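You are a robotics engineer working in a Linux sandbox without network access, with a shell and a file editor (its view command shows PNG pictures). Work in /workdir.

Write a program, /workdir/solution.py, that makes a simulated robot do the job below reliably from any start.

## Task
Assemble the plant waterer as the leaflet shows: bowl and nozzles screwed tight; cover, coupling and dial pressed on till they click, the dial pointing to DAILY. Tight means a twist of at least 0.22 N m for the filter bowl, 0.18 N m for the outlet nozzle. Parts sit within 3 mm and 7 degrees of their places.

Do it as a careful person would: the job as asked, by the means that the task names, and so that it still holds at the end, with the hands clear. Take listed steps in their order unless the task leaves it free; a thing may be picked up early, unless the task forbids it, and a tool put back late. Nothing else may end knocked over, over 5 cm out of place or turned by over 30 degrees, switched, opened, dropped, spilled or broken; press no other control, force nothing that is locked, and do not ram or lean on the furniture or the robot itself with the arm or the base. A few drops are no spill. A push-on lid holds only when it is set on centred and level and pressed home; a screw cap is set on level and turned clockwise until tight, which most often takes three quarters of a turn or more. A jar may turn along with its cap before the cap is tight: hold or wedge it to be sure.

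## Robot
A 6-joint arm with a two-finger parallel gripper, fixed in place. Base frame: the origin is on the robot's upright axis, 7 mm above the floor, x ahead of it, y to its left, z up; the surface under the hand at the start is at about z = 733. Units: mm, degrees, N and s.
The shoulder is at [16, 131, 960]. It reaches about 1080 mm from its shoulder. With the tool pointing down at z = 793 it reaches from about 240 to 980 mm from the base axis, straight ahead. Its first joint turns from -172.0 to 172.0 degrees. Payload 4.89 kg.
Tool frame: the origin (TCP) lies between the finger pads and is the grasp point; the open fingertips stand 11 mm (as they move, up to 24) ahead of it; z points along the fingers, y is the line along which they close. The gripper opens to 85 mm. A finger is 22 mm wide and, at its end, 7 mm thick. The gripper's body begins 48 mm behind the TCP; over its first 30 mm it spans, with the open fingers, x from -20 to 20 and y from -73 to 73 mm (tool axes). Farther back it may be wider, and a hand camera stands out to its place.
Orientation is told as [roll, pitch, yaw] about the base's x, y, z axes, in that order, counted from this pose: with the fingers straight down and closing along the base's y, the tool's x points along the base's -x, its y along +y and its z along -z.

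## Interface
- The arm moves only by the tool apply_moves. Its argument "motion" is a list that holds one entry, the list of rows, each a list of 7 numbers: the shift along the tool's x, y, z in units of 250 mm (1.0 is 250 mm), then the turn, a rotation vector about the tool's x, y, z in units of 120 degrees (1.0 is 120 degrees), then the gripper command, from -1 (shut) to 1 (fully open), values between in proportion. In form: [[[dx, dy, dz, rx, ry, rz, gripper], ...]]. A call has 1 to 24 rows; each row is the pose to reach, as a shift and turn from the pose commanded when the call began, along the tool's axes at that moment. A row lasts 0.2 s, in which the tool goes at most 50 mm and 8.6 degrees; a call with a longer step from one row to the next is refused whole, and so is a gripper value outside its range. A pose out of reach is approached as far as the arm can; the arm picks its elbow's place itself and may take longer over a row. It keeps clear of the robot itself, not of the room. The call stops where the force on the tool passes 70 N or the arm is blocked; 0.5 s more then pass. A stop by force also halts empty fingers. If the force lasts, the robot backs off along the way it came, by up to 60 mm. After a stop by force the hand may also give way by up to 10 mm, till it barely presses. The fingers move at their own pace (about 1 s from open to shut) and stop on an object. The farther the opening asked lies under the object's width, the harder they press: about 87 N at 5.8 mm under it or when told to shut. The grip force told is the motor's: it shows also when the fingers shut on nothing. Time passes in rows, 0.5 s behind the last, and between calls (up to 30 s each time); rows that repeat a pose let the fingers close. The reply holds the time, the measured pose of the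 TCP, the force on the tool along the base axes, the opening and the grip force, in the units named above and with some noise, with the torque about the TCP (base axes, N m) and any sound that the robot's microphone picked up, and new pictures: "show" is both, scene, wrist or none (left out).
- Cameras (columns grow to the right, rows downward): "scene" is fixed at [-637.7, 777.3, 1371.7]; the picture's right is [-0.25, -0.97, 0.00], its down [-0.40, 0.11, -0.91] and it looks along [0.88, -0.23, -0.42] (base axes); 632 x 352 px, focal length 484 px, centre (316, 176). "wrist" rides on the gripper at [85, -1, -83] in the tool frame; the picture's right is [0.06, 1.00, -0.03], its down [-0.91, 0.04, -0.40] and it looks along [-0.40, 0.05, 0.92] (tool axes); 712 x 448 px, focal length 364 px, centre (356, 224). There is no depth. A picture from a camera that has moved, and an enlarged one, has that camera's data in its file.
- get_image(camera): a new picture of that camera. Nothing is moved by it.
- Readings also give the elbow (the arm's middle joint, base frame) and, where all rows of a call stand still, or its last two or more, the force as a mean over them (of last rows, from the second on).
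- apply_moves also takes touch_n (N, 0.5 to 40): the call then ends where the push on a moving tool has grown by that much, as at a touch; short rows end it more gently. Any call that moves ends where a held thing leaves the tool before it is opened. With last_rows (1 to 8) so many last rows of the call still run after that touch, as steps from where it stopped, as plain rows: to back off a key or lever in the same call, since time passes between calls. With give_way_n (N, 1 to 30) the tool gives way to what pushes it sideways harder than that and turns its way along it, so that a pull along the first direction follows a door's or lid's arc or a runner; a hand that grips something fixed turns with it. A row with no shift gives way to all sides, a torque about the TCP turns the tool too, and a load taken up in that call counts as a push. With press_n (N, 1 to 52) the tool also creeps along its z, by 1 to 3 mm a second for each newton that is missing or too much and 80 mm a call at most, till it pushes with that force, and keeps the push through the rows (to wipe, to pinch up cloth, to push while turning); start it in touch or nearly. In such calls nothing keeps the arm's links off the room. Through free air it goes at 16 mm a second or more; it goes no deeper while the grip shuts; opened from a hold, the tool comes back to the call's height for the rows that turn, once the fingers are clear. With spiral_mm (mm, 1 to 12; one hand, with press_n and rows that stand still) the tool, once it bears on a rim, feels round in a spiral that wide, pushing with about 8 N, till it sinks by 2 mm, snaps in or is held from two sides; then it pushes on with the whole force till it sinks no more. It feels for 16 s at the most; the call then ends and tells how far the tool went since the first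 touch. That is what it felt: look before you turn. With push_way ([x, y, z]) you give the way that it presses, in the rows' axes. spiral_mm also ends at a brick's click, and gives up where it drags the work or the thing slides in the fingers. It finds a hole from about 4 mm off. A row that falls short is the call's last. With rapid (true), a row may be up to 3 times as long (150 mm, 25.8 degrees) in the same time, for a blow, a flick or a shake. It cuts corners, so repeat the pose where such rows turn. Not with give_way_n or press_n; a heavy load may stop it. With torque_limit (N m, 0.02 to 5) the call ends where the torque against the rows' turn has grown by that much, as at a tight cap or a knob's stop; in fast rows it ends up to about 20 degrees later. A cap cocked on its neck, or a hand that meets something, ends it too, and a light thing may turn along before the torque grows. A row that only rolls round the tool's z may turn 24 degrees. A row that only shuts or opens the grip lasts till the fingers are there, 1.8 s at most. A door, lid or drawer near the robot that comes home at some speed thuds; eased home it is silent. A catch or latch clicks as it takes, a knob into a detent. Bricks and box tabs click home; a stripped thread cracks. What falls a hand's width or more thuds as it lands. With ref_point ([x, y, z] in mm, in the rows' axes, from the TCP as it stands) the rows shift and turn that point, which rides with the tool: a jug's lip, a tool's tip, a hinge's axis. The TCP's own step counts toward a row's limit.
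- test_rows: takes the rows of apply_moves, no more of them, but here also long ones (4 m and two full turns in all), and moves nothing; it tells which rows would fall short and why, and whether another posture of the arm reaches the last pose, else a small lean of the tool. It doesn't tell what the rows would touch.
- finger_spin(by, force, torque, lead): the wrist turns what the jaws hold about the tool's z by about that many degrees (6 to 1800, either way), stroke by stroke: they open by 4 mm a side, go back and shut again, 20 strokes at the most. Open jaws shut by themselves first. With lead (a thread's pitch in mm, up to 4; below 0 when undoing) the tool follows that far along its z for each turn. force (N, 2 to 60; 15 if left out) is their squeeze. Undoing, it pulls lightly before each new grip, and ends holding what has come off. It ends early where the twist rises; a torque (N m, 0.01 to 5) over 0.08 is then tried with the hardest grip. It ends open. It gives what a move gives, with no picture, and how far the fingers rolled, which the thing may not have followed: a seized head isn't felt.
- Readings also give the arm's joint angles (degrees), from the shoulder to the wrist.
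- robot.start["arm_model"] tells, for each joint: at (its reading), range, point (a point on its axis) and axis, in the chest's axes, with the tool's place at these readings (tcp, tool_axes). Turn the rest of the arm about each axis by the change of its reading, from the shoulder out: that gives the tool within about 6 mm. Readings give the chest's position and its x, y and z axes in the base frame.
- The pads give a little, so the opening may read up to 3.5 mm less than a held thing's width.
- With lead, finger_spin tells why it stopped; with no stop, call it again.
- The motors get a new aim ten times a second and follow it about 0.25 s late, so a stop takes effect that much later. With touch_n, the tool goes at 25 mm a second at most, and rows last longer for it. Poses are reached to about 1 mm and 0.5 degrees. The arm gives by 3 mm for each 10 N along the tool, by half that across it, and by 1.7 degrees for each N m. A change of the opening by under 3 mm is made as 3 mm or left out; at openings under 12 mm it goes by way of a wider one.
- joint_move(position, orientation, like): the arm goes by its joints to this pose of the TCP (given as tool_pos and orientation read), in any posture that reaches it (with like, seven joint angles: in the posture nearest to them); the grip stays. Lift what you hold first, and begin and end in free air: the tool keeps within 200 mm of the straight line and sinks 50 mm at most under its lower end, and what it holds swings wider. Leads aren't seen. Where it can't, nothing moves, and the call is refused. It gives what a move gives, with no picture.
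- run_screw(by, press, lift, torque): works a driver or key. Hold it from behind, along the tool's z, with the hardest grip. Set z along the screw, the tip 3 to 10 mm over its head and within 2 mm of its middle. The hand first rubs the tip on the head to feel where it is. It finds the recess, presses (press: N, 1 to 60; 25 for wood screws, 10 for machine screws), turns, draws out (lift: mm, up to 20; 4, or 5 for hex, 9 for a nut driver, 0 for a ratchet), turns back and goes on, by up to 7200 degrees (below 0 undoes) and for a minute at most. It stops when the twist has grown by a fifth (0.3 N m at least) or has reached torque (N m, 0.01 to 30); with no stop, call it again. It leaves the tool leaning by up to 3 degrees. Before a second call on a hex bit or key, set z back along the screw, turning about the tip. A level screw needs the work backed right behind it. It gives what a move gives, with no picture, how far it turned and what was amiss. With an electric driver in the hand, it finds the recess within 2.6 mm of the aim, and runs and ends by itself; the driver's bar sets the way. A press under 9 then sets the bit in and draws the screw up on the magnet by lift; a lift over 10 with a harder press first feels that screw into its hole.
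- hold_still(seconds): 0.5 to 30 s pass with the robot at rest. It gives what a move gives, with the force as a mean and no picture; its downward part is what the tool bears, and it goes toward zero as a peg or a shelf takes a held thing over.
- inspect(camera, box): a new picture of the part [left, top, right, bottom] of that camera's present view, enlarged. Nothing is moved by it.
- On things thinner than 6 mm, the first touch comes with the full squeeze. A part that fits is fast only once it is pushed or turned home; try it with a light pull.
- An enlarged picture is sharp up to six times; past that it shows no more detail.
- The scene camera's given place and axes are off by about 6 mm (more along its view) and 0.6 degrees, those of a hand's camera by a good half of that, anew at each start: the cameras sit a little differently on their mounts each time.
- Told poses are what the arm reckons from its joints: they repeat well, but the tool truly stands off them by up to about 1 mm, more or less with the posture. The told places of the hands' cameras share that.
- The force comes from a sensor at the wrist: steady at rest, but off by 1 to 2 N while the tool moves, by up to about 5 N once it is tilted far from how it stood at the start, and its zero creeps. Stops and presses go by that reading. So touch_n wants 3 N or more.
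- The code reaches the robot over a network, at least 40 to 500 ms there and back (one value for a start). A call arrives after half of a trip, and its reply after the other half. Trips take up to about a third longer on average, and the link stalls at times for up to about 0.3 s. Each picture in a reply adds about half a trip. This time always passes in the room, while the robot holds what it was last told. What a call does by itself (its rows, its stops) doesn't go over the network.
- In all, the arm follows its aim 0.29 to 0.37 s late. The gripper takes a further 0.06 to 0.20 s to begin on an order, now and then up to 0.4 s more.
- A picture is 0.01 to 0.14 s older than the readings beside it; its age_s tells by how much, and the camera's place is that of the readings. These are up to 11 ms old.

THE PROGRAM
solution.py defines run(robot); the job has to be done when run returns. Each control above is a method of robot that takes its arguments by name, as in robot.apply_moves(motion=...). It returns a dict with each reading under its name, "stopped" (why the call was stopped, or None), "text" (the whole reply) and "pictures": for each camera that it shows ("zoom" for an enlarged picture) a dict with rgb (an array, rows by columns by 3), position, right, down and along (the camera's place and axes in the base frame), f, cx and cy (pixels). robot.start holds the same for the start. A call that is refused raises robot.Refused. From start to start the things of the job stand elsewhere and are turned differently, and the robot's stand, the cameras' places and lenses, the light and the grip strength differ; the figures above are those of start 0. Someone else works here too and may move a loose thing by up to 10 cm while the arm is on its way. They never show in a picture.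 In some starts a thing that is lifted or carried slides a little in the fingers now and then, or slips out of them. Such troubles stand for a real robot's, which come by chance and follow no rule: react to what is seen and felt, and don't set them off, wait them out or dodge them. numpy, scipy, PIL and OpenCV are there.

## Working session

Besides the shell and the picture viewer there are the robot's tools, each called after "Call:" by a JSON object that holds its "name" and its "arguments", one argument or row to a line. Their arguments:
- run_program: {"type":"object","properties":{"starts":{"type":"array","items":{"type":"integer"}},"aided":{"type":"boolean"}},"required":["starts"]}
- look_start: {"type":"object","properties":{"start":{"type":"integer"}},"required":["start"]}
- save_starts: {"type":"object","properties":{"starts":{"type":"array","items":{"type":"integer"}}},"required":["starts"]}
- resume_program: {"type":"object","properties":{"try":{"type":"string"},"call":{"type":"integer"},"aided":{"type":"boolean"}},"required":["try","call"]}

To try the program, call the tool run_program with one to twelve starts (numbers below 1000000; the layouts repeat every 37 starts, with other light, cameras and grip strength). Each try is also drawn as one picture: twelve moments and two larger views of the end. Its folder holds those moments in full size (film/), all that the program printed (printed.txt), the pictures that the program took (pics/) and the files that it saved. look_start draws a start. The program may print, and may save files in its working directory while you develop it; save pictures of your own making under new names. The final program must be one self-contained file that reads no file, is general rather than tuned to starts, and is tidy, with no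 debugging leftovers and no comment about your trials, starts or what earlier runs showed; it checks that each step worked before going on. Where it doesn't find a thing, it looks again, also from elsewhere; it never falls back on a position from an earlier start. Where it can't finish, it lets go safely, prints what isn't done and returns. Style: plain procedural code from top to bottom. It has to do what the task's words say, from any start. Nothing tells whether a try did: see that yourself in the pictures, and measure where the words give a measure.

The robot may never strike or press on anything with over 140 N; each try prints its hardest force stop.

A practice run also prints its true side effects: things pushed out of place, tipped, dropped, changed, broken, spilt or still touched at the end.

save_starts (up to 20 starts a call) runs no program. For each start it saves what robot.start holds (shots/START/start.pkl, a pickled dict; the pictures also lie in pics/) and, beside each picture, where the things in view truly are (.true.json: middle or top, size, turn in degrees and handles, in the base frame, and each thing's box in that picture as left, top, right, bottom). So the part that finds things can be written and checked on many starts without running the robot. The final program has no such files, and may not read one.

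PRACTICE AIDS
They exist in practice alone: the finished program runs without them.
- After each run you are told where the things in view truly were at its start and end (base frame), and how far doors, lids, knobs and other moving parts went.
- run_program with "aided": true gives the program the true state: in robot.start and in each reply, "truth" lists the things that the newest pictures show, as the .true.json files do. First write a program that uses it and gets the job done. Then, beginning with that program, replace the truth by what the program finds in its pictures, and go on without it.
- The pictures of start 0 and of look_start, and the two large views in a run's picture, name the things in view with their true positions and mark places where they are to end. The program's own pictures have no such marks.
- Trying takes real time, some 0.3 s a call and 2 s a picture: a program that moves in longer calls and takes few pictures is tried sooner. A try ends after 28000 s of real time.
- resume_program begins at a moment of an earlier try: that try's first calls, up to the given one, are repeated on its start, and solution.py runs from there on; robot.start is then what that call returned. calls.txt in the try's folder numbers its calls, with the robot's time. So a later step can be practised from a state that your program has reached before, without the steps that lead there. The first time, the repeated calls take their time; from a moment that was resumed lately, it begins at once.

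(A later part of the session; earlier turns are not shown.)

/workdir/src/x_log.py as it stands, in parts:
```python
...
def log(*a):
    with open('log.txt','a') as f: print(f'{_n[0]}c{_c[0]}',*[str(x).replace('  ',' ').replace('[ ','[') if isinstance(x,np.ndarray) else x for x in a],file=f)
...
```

View /workdir/v/a.png

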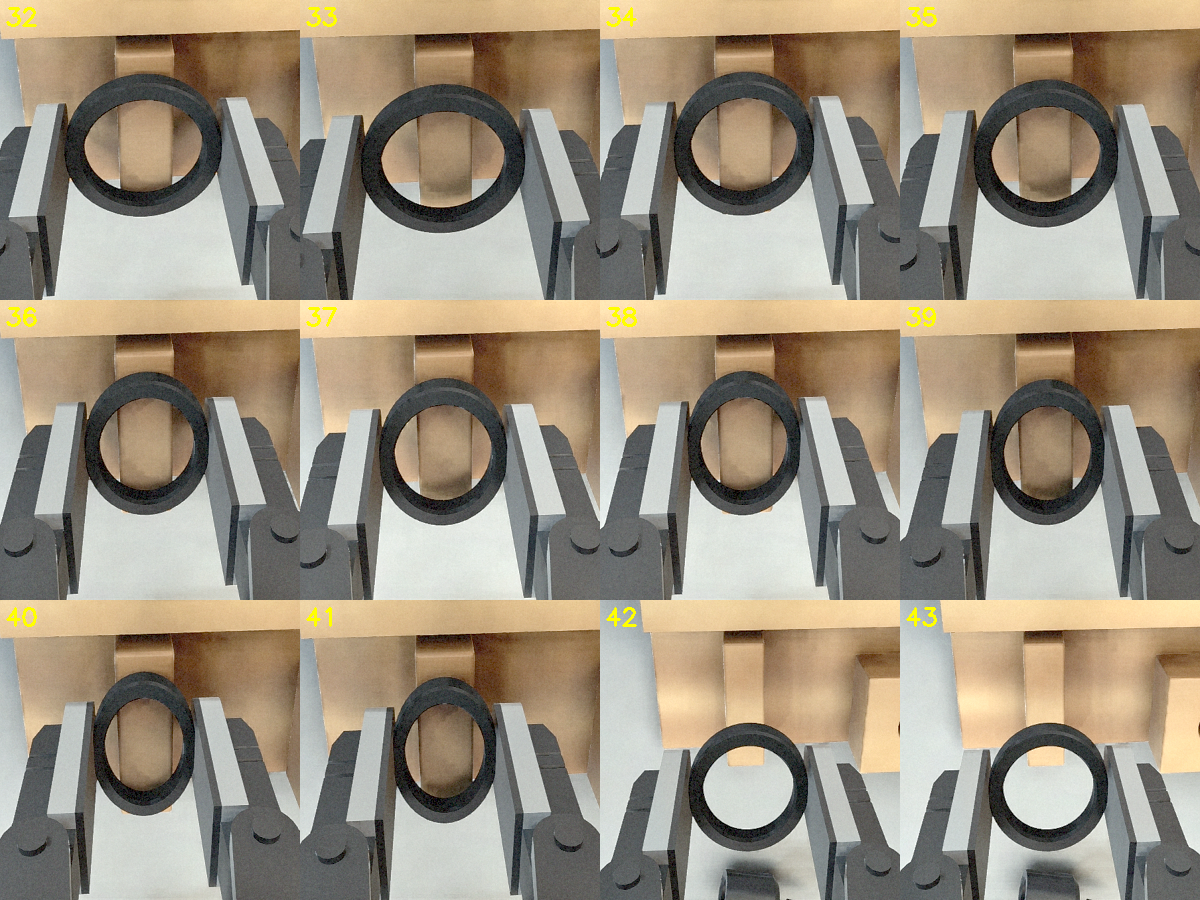

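```bash
cd /workdir && cat > lg.sh <<'E'
# lg.sh run : only the unusual lines
for d in runs/$1*; do echo "-- $d"; python - $d <<'P'
import sys,re
L=open(sys.argv[1]+'/log.txt').read().split('\n'); name=''
for l in L:
    m=re.search(r'examine (.*) m(0\.\d+) sh(\d\.\d+)',l); show=False
    if m: name=m[1]; show=float(m[2])<.5 or float(m[3])<.62
    if re.search('SETBACK|SLID|TIPPED|spiral|push|touched|lift|END|False|neighbour|NOTE',l): show=True
    m=re.search(r'survey (\d+) of (\d+)',l)
    if m and m[1]!=m[2]: show=True
    m=re.search(r'(seat|load).*sh(\d\.\d+)/',l)
    if m and float(m[2])<.6: show=True
    m=re.search(r'pre .*sh(\d\.\d+)',l)
    if m and float(m[1])<.55: show=True
    m=re.search(r'seat \[(.*)\] (\S+) (\S+)',l)
    if m and (max(abs(float(x)) for x in m[1].split())>1.3 or float(m[2])>2 or (name=='dial' and float(m[3])>2)): show=True
    m=re.search(r'down \[(.*)\]',l)
    if m and abs(float(m[1].split()[2]))>1.5: show=True
    if show: print(name[:9].replace(' ','_'),re.sub(' +',' ',l)[:125])
P
done
E
for i in 5 7 9; do sh lg.sh 018_start$i; done; grep -A12 "examine dial" runs/018_start7/log.txt | head -20
```

```text
-- runs/018_start5
battery 76c270 load [-0.2 -0.6 -1.2] [0.1 -0.0 -0.1] sh0.81/0.81 f36 SLID 
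nozzle 135c486 pick lean105 hold20 low-0.4 play4 c2.3+0.0+0.0 roll0 pre [-0.0 -0.0 0.0] sh0.00
nozzle 135c486 SETBACK the nozzle is not where it was
nozzle 219c805 SETBACK the arm was stopped on its way: stopped in row 3: the held thing left the tool; the commanded pose is now the
nozzle 242c878 spiral [-0.2 0.2 5.4] [2.8 0.3 1.0]
coupling 274c1015 END wall 1797 cpu 102
-- runs/018_start7
screen 45c151 push 10 5.300024797351625
screen 45c152 push 25 -11.998966092538126
screen 45c153 push 2 -11.998966092538126
bowl 60c214 spiral [1.9 -2.9 8.4] [1.1 -0.2 1.5]
bowl 60c215 spiral [1.0 -1.0 6.1] [1.3 -1.0 8.6]
dial 192c719 click False [-10.6 -8.8 51.9]
dial 192c720 home False [-0.0 0.1 -4.2]
dial 194c728 seat [0.1 0.5 1.5] 0.0 3.1 sh0.91/0.91
dial 194c728 SETBACK the dial does not sit right
dial 211c782 click False [-9.8 -8.1 51.8]
dial 211c783 home False [0.1 0.1 -4.6]
dial 213c791 seat [-0.1 0.4 1.5] 0.0 0.1 sh0.88/0.88
dial 213c791 SETBACK the dial does not sit right
dial 230c844 click False [-10.1 -9.1 52.6]
dial 230c845 home False [-0.2 0.2 -5.6]
dial 232c853 seat [-0.0 0.3 1.9] 0.0 0.7 sh0.90/0.90
dial 232c853 SETBACK the dial does not sit right
dial 249c912 click False [-8.0 -8.1 51.6]
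dial 249c913 home False [0.4 0.1 -5.2]
dial 251c921 seat [-0.1 0.4 1.9] 0.0 2.6 sh0.90/0.90
dial 251c921 SETBACK the dial does not sit right
dial 251c922 END wall 1694 cpu 97
-- runs/018_start9
bowl 52c165 SETBACK the arm was stopped on its way: stopped in row 16: the held thing left the tool; the commanded pose is now the
battery 93c309 spiral [-0.3 -1.0 0.4] [0.4 0.9 1.1]
nozzle 195c694 examine nozzle m0.49 sh0.93 [0.2 -0.1 1.0] z -0.5 tilt 85
coupling 236c869 END wall 1705 cpu 96
189c698 examine dial m0.78 sh0.85 [-0.6 -0.4 -0.1] z -0.1 tilt 0
190c702 pick lean0 hold12 low3.1 play4 c3.8+0.0+1.8 roll-0 pre [-0.2 -0.2 0.0] sh0.96
190c705   grip w0.1 f19 err [-0.5 0.3 0.9] F [0.9 -0.5 0.3] s0.4
191c711   load [-0.2 -0.3 0.9] [-0.0 -0.4 -0.0] sh0.97/0.97 f19  
191c713   put s0.1 [-0.1 0.3 1.8] [0.8 -1.0 1.0]
192c719   click False [-10.6 -8.8 51.9]
192c720   home False [-0.0 0.1 -4.2]
194c728   seat [0.1 0.5 1.5] 0.0 3.1 sh0.91/0.91
194c728 SETBACK the dial does not sit right
204c755 survey 3 of 3
208c763 examine dial m0.76 sh0.92 [-0.1 0.0 -0.2] z 38.1 tilt 0
209c767 pick lean0 hold12 low3.1 play4 c3.9+1.4+1.0 roll0 pre [-0.1 -0.1 0.0] sh0.90
209c770   grip w0.1 f19 err [-0.3 0.6 0.7] F [1.0 -0.5 0.8] s0.3
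210c774   load [-0.5 0.0 0.8] [-0.0 -1.5 -0.0] sh0.94/0.94 f20  
210c776   put s0.2 [-0.3 0.2 1.5] [0.7 -1.2 1.0]
211c782   click False [-9.8 -8.1 51.8]
211c783   home False [0.1 0.1 -4.6]
213c791   seat [-0.1 0.4 1.5] 0.0 0.1 sh0.88/0.88
213c791 SETBACK the dial does not sit right
223c816 survey 3 of 3
```

```bash
cd /workdir && for i in 5 7 9; do grep -o "grip w[-0-9.]* f[0-9]*" runs/018_start$i/log.txt | cut -c6- | tr '\n' ','; echo; done; sed -n 5,40p runs/018_start7/log.txt | grep -v "examine\|centre" | cut -c1-110; echo; grep -B4 -A3 SETBACK runs/018_start9/log.txt | cut -c1-120;  grep -B3 -A3 SETBACK runs/018_start5/log.txt | cut -c1-120; sed -n 161,165p runs/018_start9/trace.txt | cut -c1-130; sed -n 801,805p runs/018_start5/trace.txt | cut -c1-130; grep -h "heard" runs/018_start[579]/trace.txt | grep -o "heard: [^|]*" | sort | uniq -c
```

```text
w-0.3 f38,w-0.4 f43,w0.0 f40,w0.0 f40,w0.1 f38,w-0.5 f37,w-0.1 f50,w-0.2 f43,w-0.2 f34,w-0.2 f35,w-0.2 f42,w-0.2 f44,w0.6 f50,w0.2 f49,w0.6 f50,w0.6 f50,w0.2 f50,w0.2 f50,w-0.4 f45,w0.2 f50,w0.2 f50,w0.2 f50,w-0.4 f50,w0.2 f50,w0.6 f50,w0.3 f50,w0.7 f50,w0.3 f49,w0.3 f50,
w-0.3 f15,w-0.0 f19,w0.1 f19,w-0.8 f19,w-0.0 f19,w-0.0 f20,w-0.2 f19,w0.0 f17,w-0.4 f17,w-0.4 f17,w-0.4 f16,w0.6 f20,w0.3 f19,w-0.4 f19,w0.6 f19,w0.6 f19,w0.3 f19,w-0.4 f20,w0.6 f20,w0.1 f19,w0.1 f19,w0.1 f19,w0.1 f20,
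w0.1 f29,w-0.1 f27,w-0.2 f28,w-0.6 f28,w-1.0 f27,w0.1 f28,w0.1 f28,w-0.0 f28,w-0.1 f26,w-0.1 f27,w-0.1 f28,w-0.1 f29,w0.3 f36,w0.3 f36,w0.3 f36,w0.3 f36,w0.3 f36,w-0.1 f28,w-0.1 f28,w0.3 f36,w0.3 f36,w0.3 f36,w-0.0 f29,w-0.0 f28,w-0.3 f28,
36c107   seal [1.6 0.3 5.6] 36.0 s0.3
36c108    press [1.0 1.0 1.6] [2.1  1.0 10.4]
36c114   seal [0.4  1.0 11.2] 35.4 s0.4
36c115    press [0.7 1.4 8.7] [-0.9 -1.3 11.7]
36c116    press [3.4 1.4 0.4] [3.2 -3.6 23.0]
38c123   seat [1.0 -1.0 0.3] 0.0 0.0 sh0.60/0.60
43c135 pick lean0 hold24 low19.8 play4 c1.7+0.0+0.0 roll0 pre [0.1 -0.0 -0.0] sh0.92
43c140   grip w-0.0 f19 err [0.5 -0.2 0.0] F [0.9 -0.2 0.6] s0.4
44c144   load [-0.7 -0.1 1.2] [-0.0 -0.1 -0.0] sh0.86/0.86 f19  
44c149   put s0.7 [0.0 -0.2 5.8] [0.9 -0.3 0.3]
45c151   push 10 5.300024797351625
45c152   push 25 -11.998966092538126
45c153   push 2 -11.998966092538126
45c153   home True [-0.2  0.2 -12.0]
47c161   seat [-0.4 0.0 -0.8] 0.0 0.0 sh0.93/0.93
52c174 pick lean60 hold24 low4.9 play4 c2.2+0.0+0.0 roll-0 pre [-0.5 -0.5 0.0] sh0.78
52c176   grip w0.1 f19 err [-1.0 0.1 0.6] F [0.1 -0.4 0.0] s0.2
53c181   load [1.1 0.1 -0.3] [-0.1 0.4 -0.5] sh0.74/0.74 f20  
53c183   down [0.5 -0.2 0.4]
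58c197 pick lean0 hold23 low34.4 play4 c1.8+0.0+0.0 roll-0 pre [0.0 0.0 0.0] sh0.73
58c202   grip w-0.8 f19 err [-0.1 -0.7 0.3] F [1.1 -0.4 1.2] s0.6
59c206   load [0.8 -0.0 -0.2] [0.0 -0.1 0.0] sh0.71/0.71 f19  
59c212   put s0.7 [-0.2 1.2 13.3] [0.4 -0.5 0.1]
60c214   spiral [1.9 -2.9 8.4] [1.1 -0.2 1.5]
60c215   spiral [1.0 -1.0 6.1] [1.3 -1.0 8.6]
60c216   spin [-0.1 -0.3 2.5] None mean force: [0.47, -0.55, 0.33] | fingers rolled: 900.0 | strokes: 6
60c217   spin [0.6 -0.2 2.2] 'the twist at the wrist rose to the torque asked for' mean force: [0.48, -0.37, 0
60c217   home True [0.6 -0.2 2.2]
62c225   seat [-0.0 -0.1 1.1] 0.0 0.0 sh0.73/0.73
67c237 pick lean0 hold9 low36.0 play4 c4.6+0.0+0.0 roll0 pre [0.3 0.0 -0.0] sh0.86

47c149   seat [-0.2 0.3 -0.4] 0.0 0.1 sh0.92/0.92
51c157 examine bowl m0.89 sh0.73 [0.4 -0.2 -0.2] z -0.2 tilt 90
52c161 pick lean60 hold24 low6.4 play4 c2.3+0.0+0.0 roll0 pre [-0.1 -0.7 0.0] sh0.84
52c163   grip w-0.2 f28 err [-0.0 -0.1 0.5] F [-0.3 0.7 2.2] s0.0
52c165 SETBACK the arm was stopped on its way: stopped in row 16: the held thing left the tool; the commanded pose is no
62c192 survey 15 of 15
66c200 examine bowl m0.85 sh0.70 [-0.2 0.4 -1.0] z -1.0 tilt 90
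67c205 pick lean60 hold23 low13.3 play4 c2.9+0.0+0.0 roll10 pre [-0.1 -0.2 -0.0] sh0.70
130c474   seat [-0.1 -0.3 0.2] 0.0 0.1 sh0.81/0.81
134c482 examine nozzle m0.77 sh0.91 [-0.2 -0.4 0.4] z 0.4 tilt 90
135c486 pick lean105 hold20 low-0.4 play4 c2.3+0.0+0.0 roll0 pre [-0.0 -0.0 0.0] sh0.00
135c486 SETBACK the nozzle is not where it was
145c512 survey 7 of 7
149c520 examine nozzle m0.76 sh0.87 [0.2 0.1 0.2] z 0.2 tilt 90
150c524 pick lean105 hold20 low-0.4 play4 c2.2+0.0+0.0 roll0 pre [0.4 0.3 -0.0] sh0.82
--
218c796 examine nozzle m0.73 sh0.90 [1.2 -4.5 -0.4] z 0.2 tilt 90
219c800 pick lean60 hold15 low4.1 play4 c3.3+0.0+0.0 roll-0 pre [-0.1 -0.1 0.0] sh0.92
219c802   grip w-0.4 f50 err [0.0 -0.1 0.1] F [-0.1 -0.6 0.2] s0.0
219c805 SETBACK the arm was stopped on its way: stopped in row 3: the held thing left the tool; the commanded pose is no
229c832 survey 4 of 4
233c840 examine nozzle m0.72 sh0.92 [-0.2 0.2 0.5] z 0.5 tilt 90
234c845 pick lean60 hold15 low4.1 play4 c3.4+0.0+0.0 roll0 pre [0.1 -0.1 0.0] sh0.91
161 inspect  
162 apply_moves {'touch_n': 4.0} 21 [992.2, 232.2, 767.2] [0.2, -29.8, 70.1] [-0.8, 0.6, 1.9] [-0.22, -0.08, -0.06] 49.7 0.0 mean 
163 apply_moves  3 [992.1, 232.2, 767.4] [-0.4, -29.8, 70.4] [-0.3, 0.7, 2.2] [-0.24, -0.01, -0.02] 41.6 27.6 mean force: [-0.32, 
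164 apply_moves  8 [992.2, 232.0, 812.7] [-0.4, -29.8, 70.4] [-0.7, 0.9, 0.4] [-0.17, -0.1, -0.07] 41.6 27.1 mean force: [-0.66, 0
165 apply_moves  24 [844.0, 94.7, 812.8] [45.3, -5.2, -15.1] [0.1, 0.2, 1.4] [-0.17, 0.04, 0.02] 34.8 0.0 stopped in row 16: the h
801 apply_moves {'touch_n': 4.0} 20 [631.4, 194.3, 764.2] [0.0, -29.8, 19.6] [0.0, -0.6, 0.4] [0.1, 0.09, 0.03] 33.6 0.1 mean forc
802 apply_moves  3 [631.4, 194.2, 764.3] [0.0, -29.8, 19.6] [-0.1, -0.6, 0.2] [0.1, 0.05, 0.05] 24.3 50.0 mean force: [0.01, -0.65
803 apply_moves  8 [631.2, 194.1, 809.9] [0.0, -29.8, 19.6] [0.4, -0.4, -0.6] [0.09, 0.07, 0.01] 24.3 50.2 mean force: [0.22, -0.4
804 apply_moves  24 [635.1, 185.5, 808.7] [12.4, 57.3, -81.4] [0.7, 0.0, -1.5] [0.25, 0.17, 0.04] 24.3 50.3 mean force: [0.64, 0.1
805 apply_moves  3 [634.7, 184.6, 810.7] [0.1, 60.2, -94.3] [0.9, 0.3, -1.8] [0.29, 0.17, 0.07] 18.4 0.4 mean force: [0.84, 0.48, 
      7 heard: snap
```

```bash
cd /workdir && ls && wc -l src/*.py
```

```text
cal.pkl
dev.py
gt.pkl
lg.sh
mk.sh
mont.py
pics
res.py
runs
sb.py
shots
solution.py
src
start0
sv.py
t1.py
t2.py
t3.py
t4.py
t5.py
t6.py
t7.py
t8.py
t9.py
t_dim.py
t_ik.py
t_plan.py
t_rec.py
t_rec2.py
tt.py
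u.py
v
  184 src/a_arm.py
  109 src/b_cam.py
  221 src/c_space.py
  154 src/d_body.py
  107 src/e_parts.py
  288 src/f_find.py
   95 src/g_examine.py
  101 src/h_grasp.py
  153 src/i_handle.py
   66 src/j_fit.py
  210 src/k_steps.py
   18 src/x1.py
   49 src/x2.py
   42 src/x3.py
   12 src/x4.py
    4 src/x5.py
   20 src/x6.py
   55 src/x_base.py
   32 src/x_log.py
 1920 total
```

```bash
cd /workdir && cat src/a_arm.py src/h_grasp.py
```

```text
"""Assembles the plant waterer in the leaflet's order, guided by the wrist camera and by touch."""
from functools import cache
from itertools import chain, combinations, product
from types import SimpleNamespace

import cv2
import numpy as np
from scipy.ndimage import grey_opening
from scipy.spatial.transform import Rotation

UP = np.array([0.0, 0.0, 1.0])
FINGERS_DOWN = np.diag([-1.0, 1.0, -1.0])
ROUGH_TABLE_Z = 733.0
TRIES_PER_STEP = 4

# The body's frame lies on the table under the battery box: x toward the outlets, y away from DAILY.
# All sizes are nominal ones in mm; the scale that is measured on the body holds for the parts too.
BODY_X = (-160, 300)
INLET_X, FILTER_X, DIAL_X = -135, -75, 58
BATTERY_HOLES = (-13, 13)
OUTLETS = (110, 162, 214, 266)
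TABLE = np.array([(-530, -380), (665, 490)])

arm = SimpleNamespace()
world = SimpleNamespace()


class Setback(Exception):
    """A step has not worked."""


# ---------------------------------------------------------------- geometry

def unit(v):
    v = np.asarray(v, float)
    return v / np.maximum(np.linalg.norm(v, axis=-1, keepdims=True), 1e-12)


def turn(axis, degrees):
    return Rotation.from_rotvec(unit(axis) * np.radians(degrees)).as_matrix()


def turn_by(vector):
    return Rotation.from_rotvec(np.radians(vector)).as_matrix()


def turn_vector(matrix):
    return np.degrees(Rotation.from_matrix(matrix).as_rotvec())


def angle_between(a, b):
    return float(np.degrees(np.arccos(np.clip(unit(a) @ unit(b), -1, 1))))


def swing(a, b):
    """The shortest turn that takes direction a to direction b."""
    axis = np.cross(a, b)
    if np.linalg.norm(axis) < 1e-9:
        axis = np.cross(a, [0.6, 0.8, 0.0])
    return turn(axis, angle_between(a, b))


def level(degrees):
    return np.array([np.cos(np.radians(degrees)), np.sin(np.radians(degrees)), 0.0])


def heading(v):
    return float(np.degrees(np.arctan2(v[1], v[0])))


def wrapped(degrees):
    return (degrees + 180) % 360 - 180


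def at_height(point, z):
    return np.array([point[0], point[1], z])


# ---------------------------------------------------------------- the arm

def take_reading(reply):
    arm.pos = np.array(reply["tool_pos"], float)
    arm.rot = Rotation.from_euler("xyz", reply["orientation"], degrees=True).as_matrix() @ FINGERS_DOWN
    arm.width = reply["gripper_width"]
    arm.grip = reply["grip_force"]
    arm.force = np.array(reply["contact_force"], float)
    arm.torque = np.array(reply["torque"], float)
    return reply


def set_up_arm(robot):
    start = robot.start
    arm.robot = robot
    arm.opening = 85.0
    arm.load = None
    take_reading(start)
    model = start["arm_model"]
    point, axis = np.array(model["point"]), np.array(model["axis"])
    across = np.eye(3) - np.outer(axis[1], axis[1])
    arm.root = np.array(start["chest position"]) + point[0]
    arm.upper = np.linalg.norm(across @ (point[3] - point[1]))
    arm.fore = np.linalg.norm(across @ (point[4] - point[3]))
    arm.side = (point[5] - point[0]) @ axis[1]
    arm.wrist = (point[5] - point[6]) @ axis[5]
    arm.hand = (np.array(model["tcp"]) - point[5]) @ axis[6]
    arm.limits = np.array(model["range"])[[0, 1, 3, 4, 5, 6]]
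    view = start["pictures"]["wrist"]
    arm.eye = arm.rot.T @ (np.array(view["position"]) - arm.pos)
    arm.eye_axes = arm.rot.T @ np.column_stack([view["right"], view["down"], view["along"]])
    arm.focal = view["f"]
    arm.frame = np.array(view["rgb"].shape[1::-1])
    arm.eye_error = np.zeros(6)


def wrist_axes(pos, pointing):
    """The hand's pivot, the arm's plane and the last but one joint's axis for a tool position and direction."""
    pivot = pos - arm.hand * pointing - arm.root
    reach = max(np.hypot(pivot[0], pivot[1]), arm.side + 1)
    bearing = heading(pivot) - np.degrees(np.arcsin(arm.side / reach))
    return pivot, bearing, unit(np.cross(level(bearing + 90), pointing))


def joints_for(pos, rot):
    """The six joint angles at a tool pose, or None where the arm can't reach it with some room to spare."""
    pivot, bearing, axis = wrist_axes(pos, rot[:, 2])
    out = level(bearing)
    knuckle = pivot + arm.wrist * axis
    r, h = knuckle @ out, knuckle[2]
    bend = (r * r + h * h - arm.upper ** 2 - arm.fore ** 2) / (2 * arm.upper * arm.fore)
    if not -0.9 < bend < 0.985 or r < 110:
        return None
    elbow = np.arccos(bend)
    shoulder = np.arctan2(r, h) - np.arctan2(arm.fore * np.sin(elbow), arm.upper + arm.fore * bend)
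    pitch = shoulder + elbow - np.arctan2(axis[2], -axis @ out)
    side = np.arccos(rot[:, 2] @ level(bearing + 90))
    roll = np.arctan2(np.cross(axis, rot[:, 0]) @ rot[:, 2], axis @ rot[:, 0])
    joints = np.array([bearing, *np.degrees([shoulder, elbow, pitch, side, roll])])
    inside = np.all(joints > arm.limits[:, 0] + 3) and np.all(joints < arm.limits[:, 1] - 3)
    return joints if inside and 20 < joints[4] < 160 else None


def wrist_roll(pos, rot):
    axis = wrist_axes(pos, rot[:, 2])[2]
    return float(np.degrees(np.arctan2(np.cross(axis, rot[:, 0]) @ rot[:, 2], axis @ rot[:, 0])))


def poses_between(start, end, step=40.0, turn_step=7.5):
    """Poses along a straight way, turning the way round that the last joint allows."""
    (p0, r0), (p1, r1) = start, end
    roll0, roll1 = wrist_roll(p0, r0), wrist_roll(p1, r1)
    lean = turn_vector(swing(r0[:, 2], r1[:, 2]))
    count = max(1, int(np.ceil(np.linalg.norm(p1 - p0) / step)))
    while True:
        poses = []
        for share in np.linspace(0, 1, count + 1):
            pos, z = p0 + share * (p1 - p0), turn_by(share * lean) @ r0[:, 2]
            x = turn(z, roll0 + share * (roll1 - roll0)) @ wrist_axes(pos, z)[2]
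            poses.append((pos, np.column_stack([x, np.cross(z, x), z])))
        largest = max(np.linalg.norm(turn_vector(a[1].T @ b[1])) for a, b in zip(poses, poses[1:]))
        if largest <= turn_step:
            return poses[1:]
        count = max(count + 1, int(count * largest / turn_step))


def send(poses, **options):
    """One call of apply_moves through poses that are given in the base frame."""
    grip = float(np.clip(arm.opening / 42.5 - 1, -1, 1))
    rows = [[*(arm.rot.T @ (pos - arm.pos) / 250).tolist(), *(turn_vector(arm.rot.T @ rot) / 120).tolist(), grip]
            for pos, rot in poses]
    return take_reading(arm.robot.apply_moves(motion=[rows], **options))


def follow(poses, **options):
    for first in range(0, len(poses), 22):
        batch = poses[first:first + 22]
        reply = send(batch + batch[-1:] * 2, **options)
        if reply["stopped"]:
            break
    return reply


def move(pos, rot=None, step=40.0, **options):
    rot = arm.rot if rot is None else rot
    return follow(poses_between((arm.pos, arm.rot), (np.asarray(pos, float), rot), step), **options)


# ---------------------------------------------------------------- choosing a grasp

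@cache
def grasps_of(name):
    """Ways to hold a kind of part, with the fingers closing along its y: tool poses in its frame.

    lean is the angle between the hand and the part's top, hold the length along which the pads touch it.
    """
    kind, grasps = KINDS[name], []
    low, high = np.array(kind.grip) * world.scale
    spine = np.linspace(low, high, 120)[:, None] * UP
    across = [(0, SQUASHED_SEAL if name == "seal" else kind.radius)] + [(90, xs[1]) for xs, _, _ in kind.boxes]
    for (yaw, half), lean, flip in product(across, (*range(0, 61, 10), 45, 75, 90, 105, 120, 135, 150, 165, 180), (0, 180)):
        width = 2 * half * world.scale
        rot = turn(UP, yaw) @ turn((0, 1, 0), lean) @ FINGERS_DOWN @ turn(UP, flip)
        if lean % 180:
            tips = [z * UP + depth * rot[:, 2] for z in np.linspace(low - 2, high + 2, 5 + int(high - low) // 7)
                    for depth in (1, 3, 5, 8, 13)]
        else:
            tips = np.linspace(low, high, 13 + int(high - low) // 2)[:, None] * UP
        for tip in tips:
            x, _, z = ((spine - tip) @ rot).T
            touching = (np.abs(x) < 11) & (z < 0) & (z > -33)
            hold = min(np.mean(touching) * (high - low), 3.5 * np.max(-z * touching), 24)
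            ends = tip[2] + np.array([11, -11]) * rot[2, 0]
            deepest = np.min((np.array([0, kind.height * world.scale]) - tip[2]) * rot[2, 2])
            if hold > min(5, 0.55 * (high - low)) and deepest > -52:
                grasps.append(SimpleNamespace(pos=tip - tip_length(width) * rot[:, 2], rot=rot, width=width,
                                              lean=lean, hold=hold, lowest=ends.min(), highest=ends.max()))
    return grasps


def tool_pose(pos, axes, grasp):
    return pos + axes @ grasp.pos, axes @ grasp.rot


def way_out(rot):
    """The steepest direction along which the pads slide off a part."""
    return unit(UP - rot[2, 1] * rot[:, 1])


def tightness(pose, width, solids, play):
    """The cost of how near a tool pose comes to things; infinite where it touches or is out of reach."""
    pos, rot = pose
    over_table = np.min(hand_shape(round(width), play)[0][:, :3] @ rot[2]) + pos[2] - world.table
    if over_table < 1 or rot[2, 2] > -0.35 or abs(rot[2, 1]) > 0.6 or joints_for(pos + 45 * way_out(rot), rot) is None:
        return np.inf
    fingers, rest = room_at(pos, rot, width, solids, play=play)
    if fingers < 0.7 or rest < 4:
        return np.inf
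    return 10 / min(fingers, 1.5 * over_table, 4) + 60 / min(rest, 15) - 6.5


def turned_places(name, pos, axes):
    """The poses that a part can as well have as this one."""
    step = 180 if KINDS[name].boxes else 15
    return [(pos, axes @ turn(UP, yaw)) for yaw in sorted(range(-180, 180, step), key=abs)]


def best_grasp(part, grasps, places, limit=40.0):
    """The grasp that holds a part best with the most room, both where it is and at one of the places.

    Gives the grasp and that place, or None.
    """
    solids = obstacles(but=part)
    steps = (0, 180) if part.kind.boxes else heading(part.axes[2]) + np.arange(0, 360, 10)
    give = round((part.kind.radius - SQUASHED_SEAL) * world.scale) if part.name == "seal" else 0
    options = []
    for grasp, yaw in product(grasps, steps):
        spin = turn(UP, yaw)
        rot = part.axes @ spin @ grasp.rot
        if rot[2, 2] < -0.35:
            cost = 45 / grasp.hold + 3 * abs(rot[2, 1]) + 4 * (1 + rot[2, 2]) + 0.2 * rot[:, 0] @ unit(part.pos)
            options.append((cost, grasp, spin))
    best, at_places = None, {}
    for cost, grasp, spin in sorted(options, key=lambda option: option[0]):
        if cost > limit:
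            break
        turned = SimpleNamespace(pos=spin @ grasp.pos, rot=spin @ grasp.rot, width=grasp.width)
        pose = tool_pose(part.pos, part.axes, turned)
        narrow = tightness(pose, grasp.width, solids, give + 2)
        if cost + narrow > limit:
            continue
        here, turned.play = min((narrow + 2, give + 2), (tightness(pose, grasp.width, solids, give + 4), give + 4))
        alike = len(places) > 2
        key = (id(grasp), alike or id(spin))
        if key not in at_places:
            at_places[key] = (np.inf, 0)
            for index, place in enumerate(places):
                there = tightness(tool_pose(*place, grasp if alike else turned), grasp.width, solids, 4)
                at_places[key] = min(at_places[key], (there, index))
                if there < 0.01:
                    break
        there, index = at_places[key]
        if cost + here + there < limit:
            limit = cost + here + there - 0.01
            best = turned, (places[index][0], places[index][1] @ (spin.T if alike else np.eye(3)))
            turned.info=f'lean{grasp.lean} hold{grasp.hold:.0f} low{grasp.lowest:.1f} play{turned.play} c{cost:.1f}+{here:.1f}+{there:.1f} roll{np.degrees(pose[1][2,1]):.0f}' #DEV
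    return best
```

```bash
cd /workdir && cat src/i_handle.py src/j_fit.py
```

```text
# ---------------------------------------------------------------- taking and setting down

def settle(pos, rot, point, way=UP):
    """Brings a point that rides with the tool to where it is at a tool pose, but for its place along a direction.

    The joints stick on small corrections, so each one is made by stepping away and back.
    """
    aside = 2.5 * (way + level(heading(pos - arm.root) + 90))
    for near_enough, gain in ((0.35, 1.0), (0.45, 0.7), (0.55, 0.6), (0.7, 0.6)):
        off = pos + rot @ point - arm.pos - arm.rot @ point
        off -= way * (way @ off)
        if np.linalg.norm(off) < near_enough:
            break
        send([(arm.pos + gain * off + share * aside, arm.rot) for share in (1, 1, 0.5, 0, 0)])
    off = pos + rot @ point - arm.pos - arm.rot @ point; world.settled=f's{np.linalg.norm(off-way*(way@off)):.1f}' #DEV


def feel_by(shift, force=4.0, step=1.2):
    """Moves slowly and tells whether something was touched on the way."""
    return bool(move(arm.pos + shift, step=step, touch_n=force)["stopped"])


def press_down(force, **options):
    """Pushes straight down with a force and tells whether something snapped in."""
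    reply = send([(arm.pos, arm.rot)] * 8, press_n=force, push_way=(-arm.rot[2]).tolist(), **options)
    return "snap" in reply["text"].partition("heard:")[2].partition("\n")[0]


def holding():
    return arm.load is not None and arm.grip > 8


def held_part():
    return make_part(arm.load.name, arm.pos + arm.rot @ arm.load.pos, arm.rot @ arm.load.axes)


def take_as_load(part):
    arm.load = make_part(part.name, arm.rot.T @ (part.pos - arm.pos), arm.rot.T @ part.axes)


def pose_for(place):
    """The tool pose at which the held part is at a place."""
    rot = place[1] @ arm.load.axes.T
    return place[0] - rot @ arm.load.pos, rot


def pick(part, grasp):
    pos, rot = tool_pose(part.pos, part.axes, grasp)
    out = way_out(rot)
    set_opening(grasp.width + 2 * grasp.play)
    travel(pos + 45 * out, rot)
    seen, share = fit_part(part, [close_view(part)], (3, 3, 0.01, 0.01, 0.01, 3), (3, 2, 1, 0.6), obstacles(but=part))
    log('pick',grasp.info,'pre',seen.centre-part.centre,f'sh{share:.2f}') #DEV
    if share < 0.3 or np.linalg.norm(seen.centre - part.centre) > 2.5:
        raise Setback(f"the {part.name} is not where it was")
    settle(pos, rot, UP * tip_length(grasp.width), out)
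    if feel_by(out * (out @ (pos - arm.pos)), step=2.5):
        log('  touched',arm.pos-pos) #DEV
        if (arm.pos - pos) @ out > 2:
            move(pos + 45 * out, step=10)
            raise Setback(f"the fingers met something on their way to the {part.name}")
        move(arm.pos + out)
    err=arm.rot.T@(arm.pos-pos) #DEV
    arm.load = make_part(part.name, arm.rot.T @ (part.pos - arm.pos) * (1, 0, 1), grasp.rot.T)
    arm.release = grasp.width + 2 * max(grasp.play, 4)
    set_opening(grasp.width - 6)
    log('  grip',f'w{arm.width-grasp.width:.1f} f{arm.grip:.0f}','err',err,'F',arm.force,world.settled) #DEV
    if not holding() or abs(arm.width - grasp.width) > 3:
        let_go()
        raise Setback(f"the fingers have missed the {part.name}")
    taken_at = arm.pos
    if move(arm.pos + 45 * out, step=8)["stopped"] or not holding():
        log('  lift',arm.pos-taken_at,arm.force,arm.width-grasp.width,arm.grip); take_view(held_part().centre,120) #DEV
        if holding():
            feel_by(taken_at - arm.pos)
        let_go()
        raise Setback(f"the {part.name} did not come along")
    replace_loose(part)


def check_load():
    """Looks how the held part sits in the fingers, and allows for it if it has slid."""
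    if not holding():
        raise Setback(f"the {arm.load.name} has slipped out of the fingers")
    part, others = held_part(), obstacles()
    views = [close_view(part)]

    def fit_from(x, z, tilt):
        guess = make_part(part.name, *nudged(part, np.array([x, 0, z, 0, tilt, 0]), arm.rot))
        return fit_part(guess, views, (3, 0.5, 3, 0.5, 8, 1), (3, 2, 1, 0.6, 0.4), others, arm.rot)

    if part.name != "seal":
        seen, share = fit_from(0, 0, 0)
        first=share #DEV
        if share < 0.65:
            other, better = best_of([fit_from(*at) for at in product((-5, 0, 5), range(-8, 21, 4), (-12, 0, 12))], 1)[0]
            if better > share + 0.12:
                seen, share = other, better
        shift, ray = seen.centre - part.centre, unit(part.centre - camera(views[0])[0])
        slid = np.linalg.norm(shift - 0.65 * ray * (ray @ shift)) > 1.1
        tipped = angle_between(seen.axes[:, 2], part.axes[:, 2]) > 3
        log('  load',arm.rot.T@shift,arm.rot.T@turn_vector(seen.axes@part.axes.T),f'sh{first:.2f}/{share:.2f} f{arm.grip:.0f}','SLID'*int(slid),'TIPPED'*int(tipped)) #DEV
        if share > 0.55 and (slid or tipped):
            part = seen
    take_as_load(with_arrow(part, views))


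def let_go():
    set_opening(max(arm.release, arm.width + 3.5))
    arm.load = None
    move(arm.pos + 45 * way_out(arm.rot), step=8)


def set_down(place):
    """Sets the held part on the table and gives it back as a loose one."""
    pos, rot = pose_for(place)
    travel(pos + 30 * UP, rot)
    check_load()
    pos, rot = pose_for(place)
    if not move(pos + 5 * UP, rot, step=3, touch_n=4)["stopped"]:
        feel_by(-10 * UP, 3.5, 0.8)
    log('  down',arm.pos-pos) #DEV
    part = held_part()
    let_go()
    return replace_loose(None, part)


def free_spot(part):
    """The nearest spot before the body that has plenty of room around it."""
    solids = obstacles(but=part)
    spots = np.array([world.origin + world.axes @ (x, y, 5) for x in range(-250, 420, 30) for y in range(-250, -130, 25)])
    room = np.min([distance_to(solid, spots) for solid in solids], axis=0)
    cramped = np.maximum(600 - np.linalg.norm((spots - arm.root)[:, :2], axis=1), 0)
    cost = 0.1 * np.linalg.norm(spots - part.centre, axis=1) - np.minimum(room, 110) + 0.3 * cramped
    return at_height(spots[cost.argmin()], world.table)


def empty_hand():
    """Puts down what the fingers still hold: on a free spot or, failing that, on what is under it."""
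    if holding():
        part = levelled(held_part())
        spot = free_spot(part)
        places = [resting(part.name, spot, turn(UP, yaw) @ part.axes) for yaw in range(0, 360, 30)]
        try:
            set_down(min(((place.pos, place.axes) for place in places),
                         key=lambda place: tightness(pose_for(place), arm.width, obstacles(), 4)))
        except Setback:
            if holding():
                feel_by(at_height(arm.pos, world.table) - arm.pos, step=3)
                let_go()
    arm.load = None


# ---------------------------------------------------------------- fetching a part

def from_above(name, upright, lean, free):
    """The grasps that lean no more than this and leave so much of a standing part's lower end free."""
    height = KINDS[name].height * world.scale
    if upright:
        return [grasp for grasp in grasps_of(name) if grasp.lean <= lean and grasp.lowest > free]
    return [grasp for grasp in grasps_of(name) if 180 - grasp.lean <= lean and height - grasp.highest > free]


def final_grasp(part, step):
    grasps = from_above(part.name, step.axes[2, 2] > 0, 60 * (step.joint == "set"), part.kind.free * world.scale)
    pos = step.pos + UP * (step.depth + 3) * (step.joint == "lay")
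    places = [(pos, step.axes)] if part.name == "dial" else turned_places(part.name, pos, step.axes)
    return best_grasp(part, grasps, places)


def standing_grasp(part):
    return best_grasp(part, from_above(part.name, True, 60, 0.8), turned_places(part.name, free_spot(part), world.axes))


def laying_grasp(part, top_first):
    """A grasp to lay a part on a free spot, with its top or its foot toward the robot."""
    spot = free_spot(part)
    lying = resting(part.name, spot, turn(UP, heading(spot - arm.root) + 180 * top_first) @ turn((0, 1, 0), 90))
    return best_grasp(part, grasps_of(part.name), turned_places(part.name, lying.pos, lying.axes))


def bring_to_free_spot(part, upright):
    """Stands a part on a free spot or, if it can't be stood in one go, lays it there. None if it can't be taken."""
    plan = (upright and standing_grasp(part)) or laying_grasp(part, upright)
    if plan is None:
        return None
    pick(part, plan[0])
    return set_down(plan[1])


def make_room_round(part):
    """Moves the nearest neighbour that can be taken out of the way."""
    for other in sorted(world.loose, key=lambda other: np.linalg.norm(other.centre - part.centre)):
        if other is not part and other.name != "rack" and np.linalg.norm(other.centre - part.centre) < 130:
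            if bring_to_free_spot(examine(other), True):
                return
    raise Setback(f"the fingers can't get at the {part.name}")


def fetch(step):
    """Takes a part for a step, held so that it can be fitted, and gives the axes that it will have there."""
    parts = [part for part in world.loose if part.name == step.name]
    if not parts:
        raise Setback(f"the {step.name} is not to be seen")
    part = max(parts, key=lambda part: 200 * part.axes[:, 2] @ step.axes[:, 2]
               + gap_between(np.array([[*part.centre, 0]]), obstacles(but=part), 90))
    for _ in range(5):
        part = examine(part)
        plan = final_grasp(part, step)
        if plan:
            pick(part, plan[0])
            return plan[1][1]
        moved = bring_to_free_spot(part, step.axes[2, 2] > 0)
        if moved is None:
            make_room_round(part)
        part = moved or part
    raise Setback(f"the {step.name} could not be turned the right way up")
```

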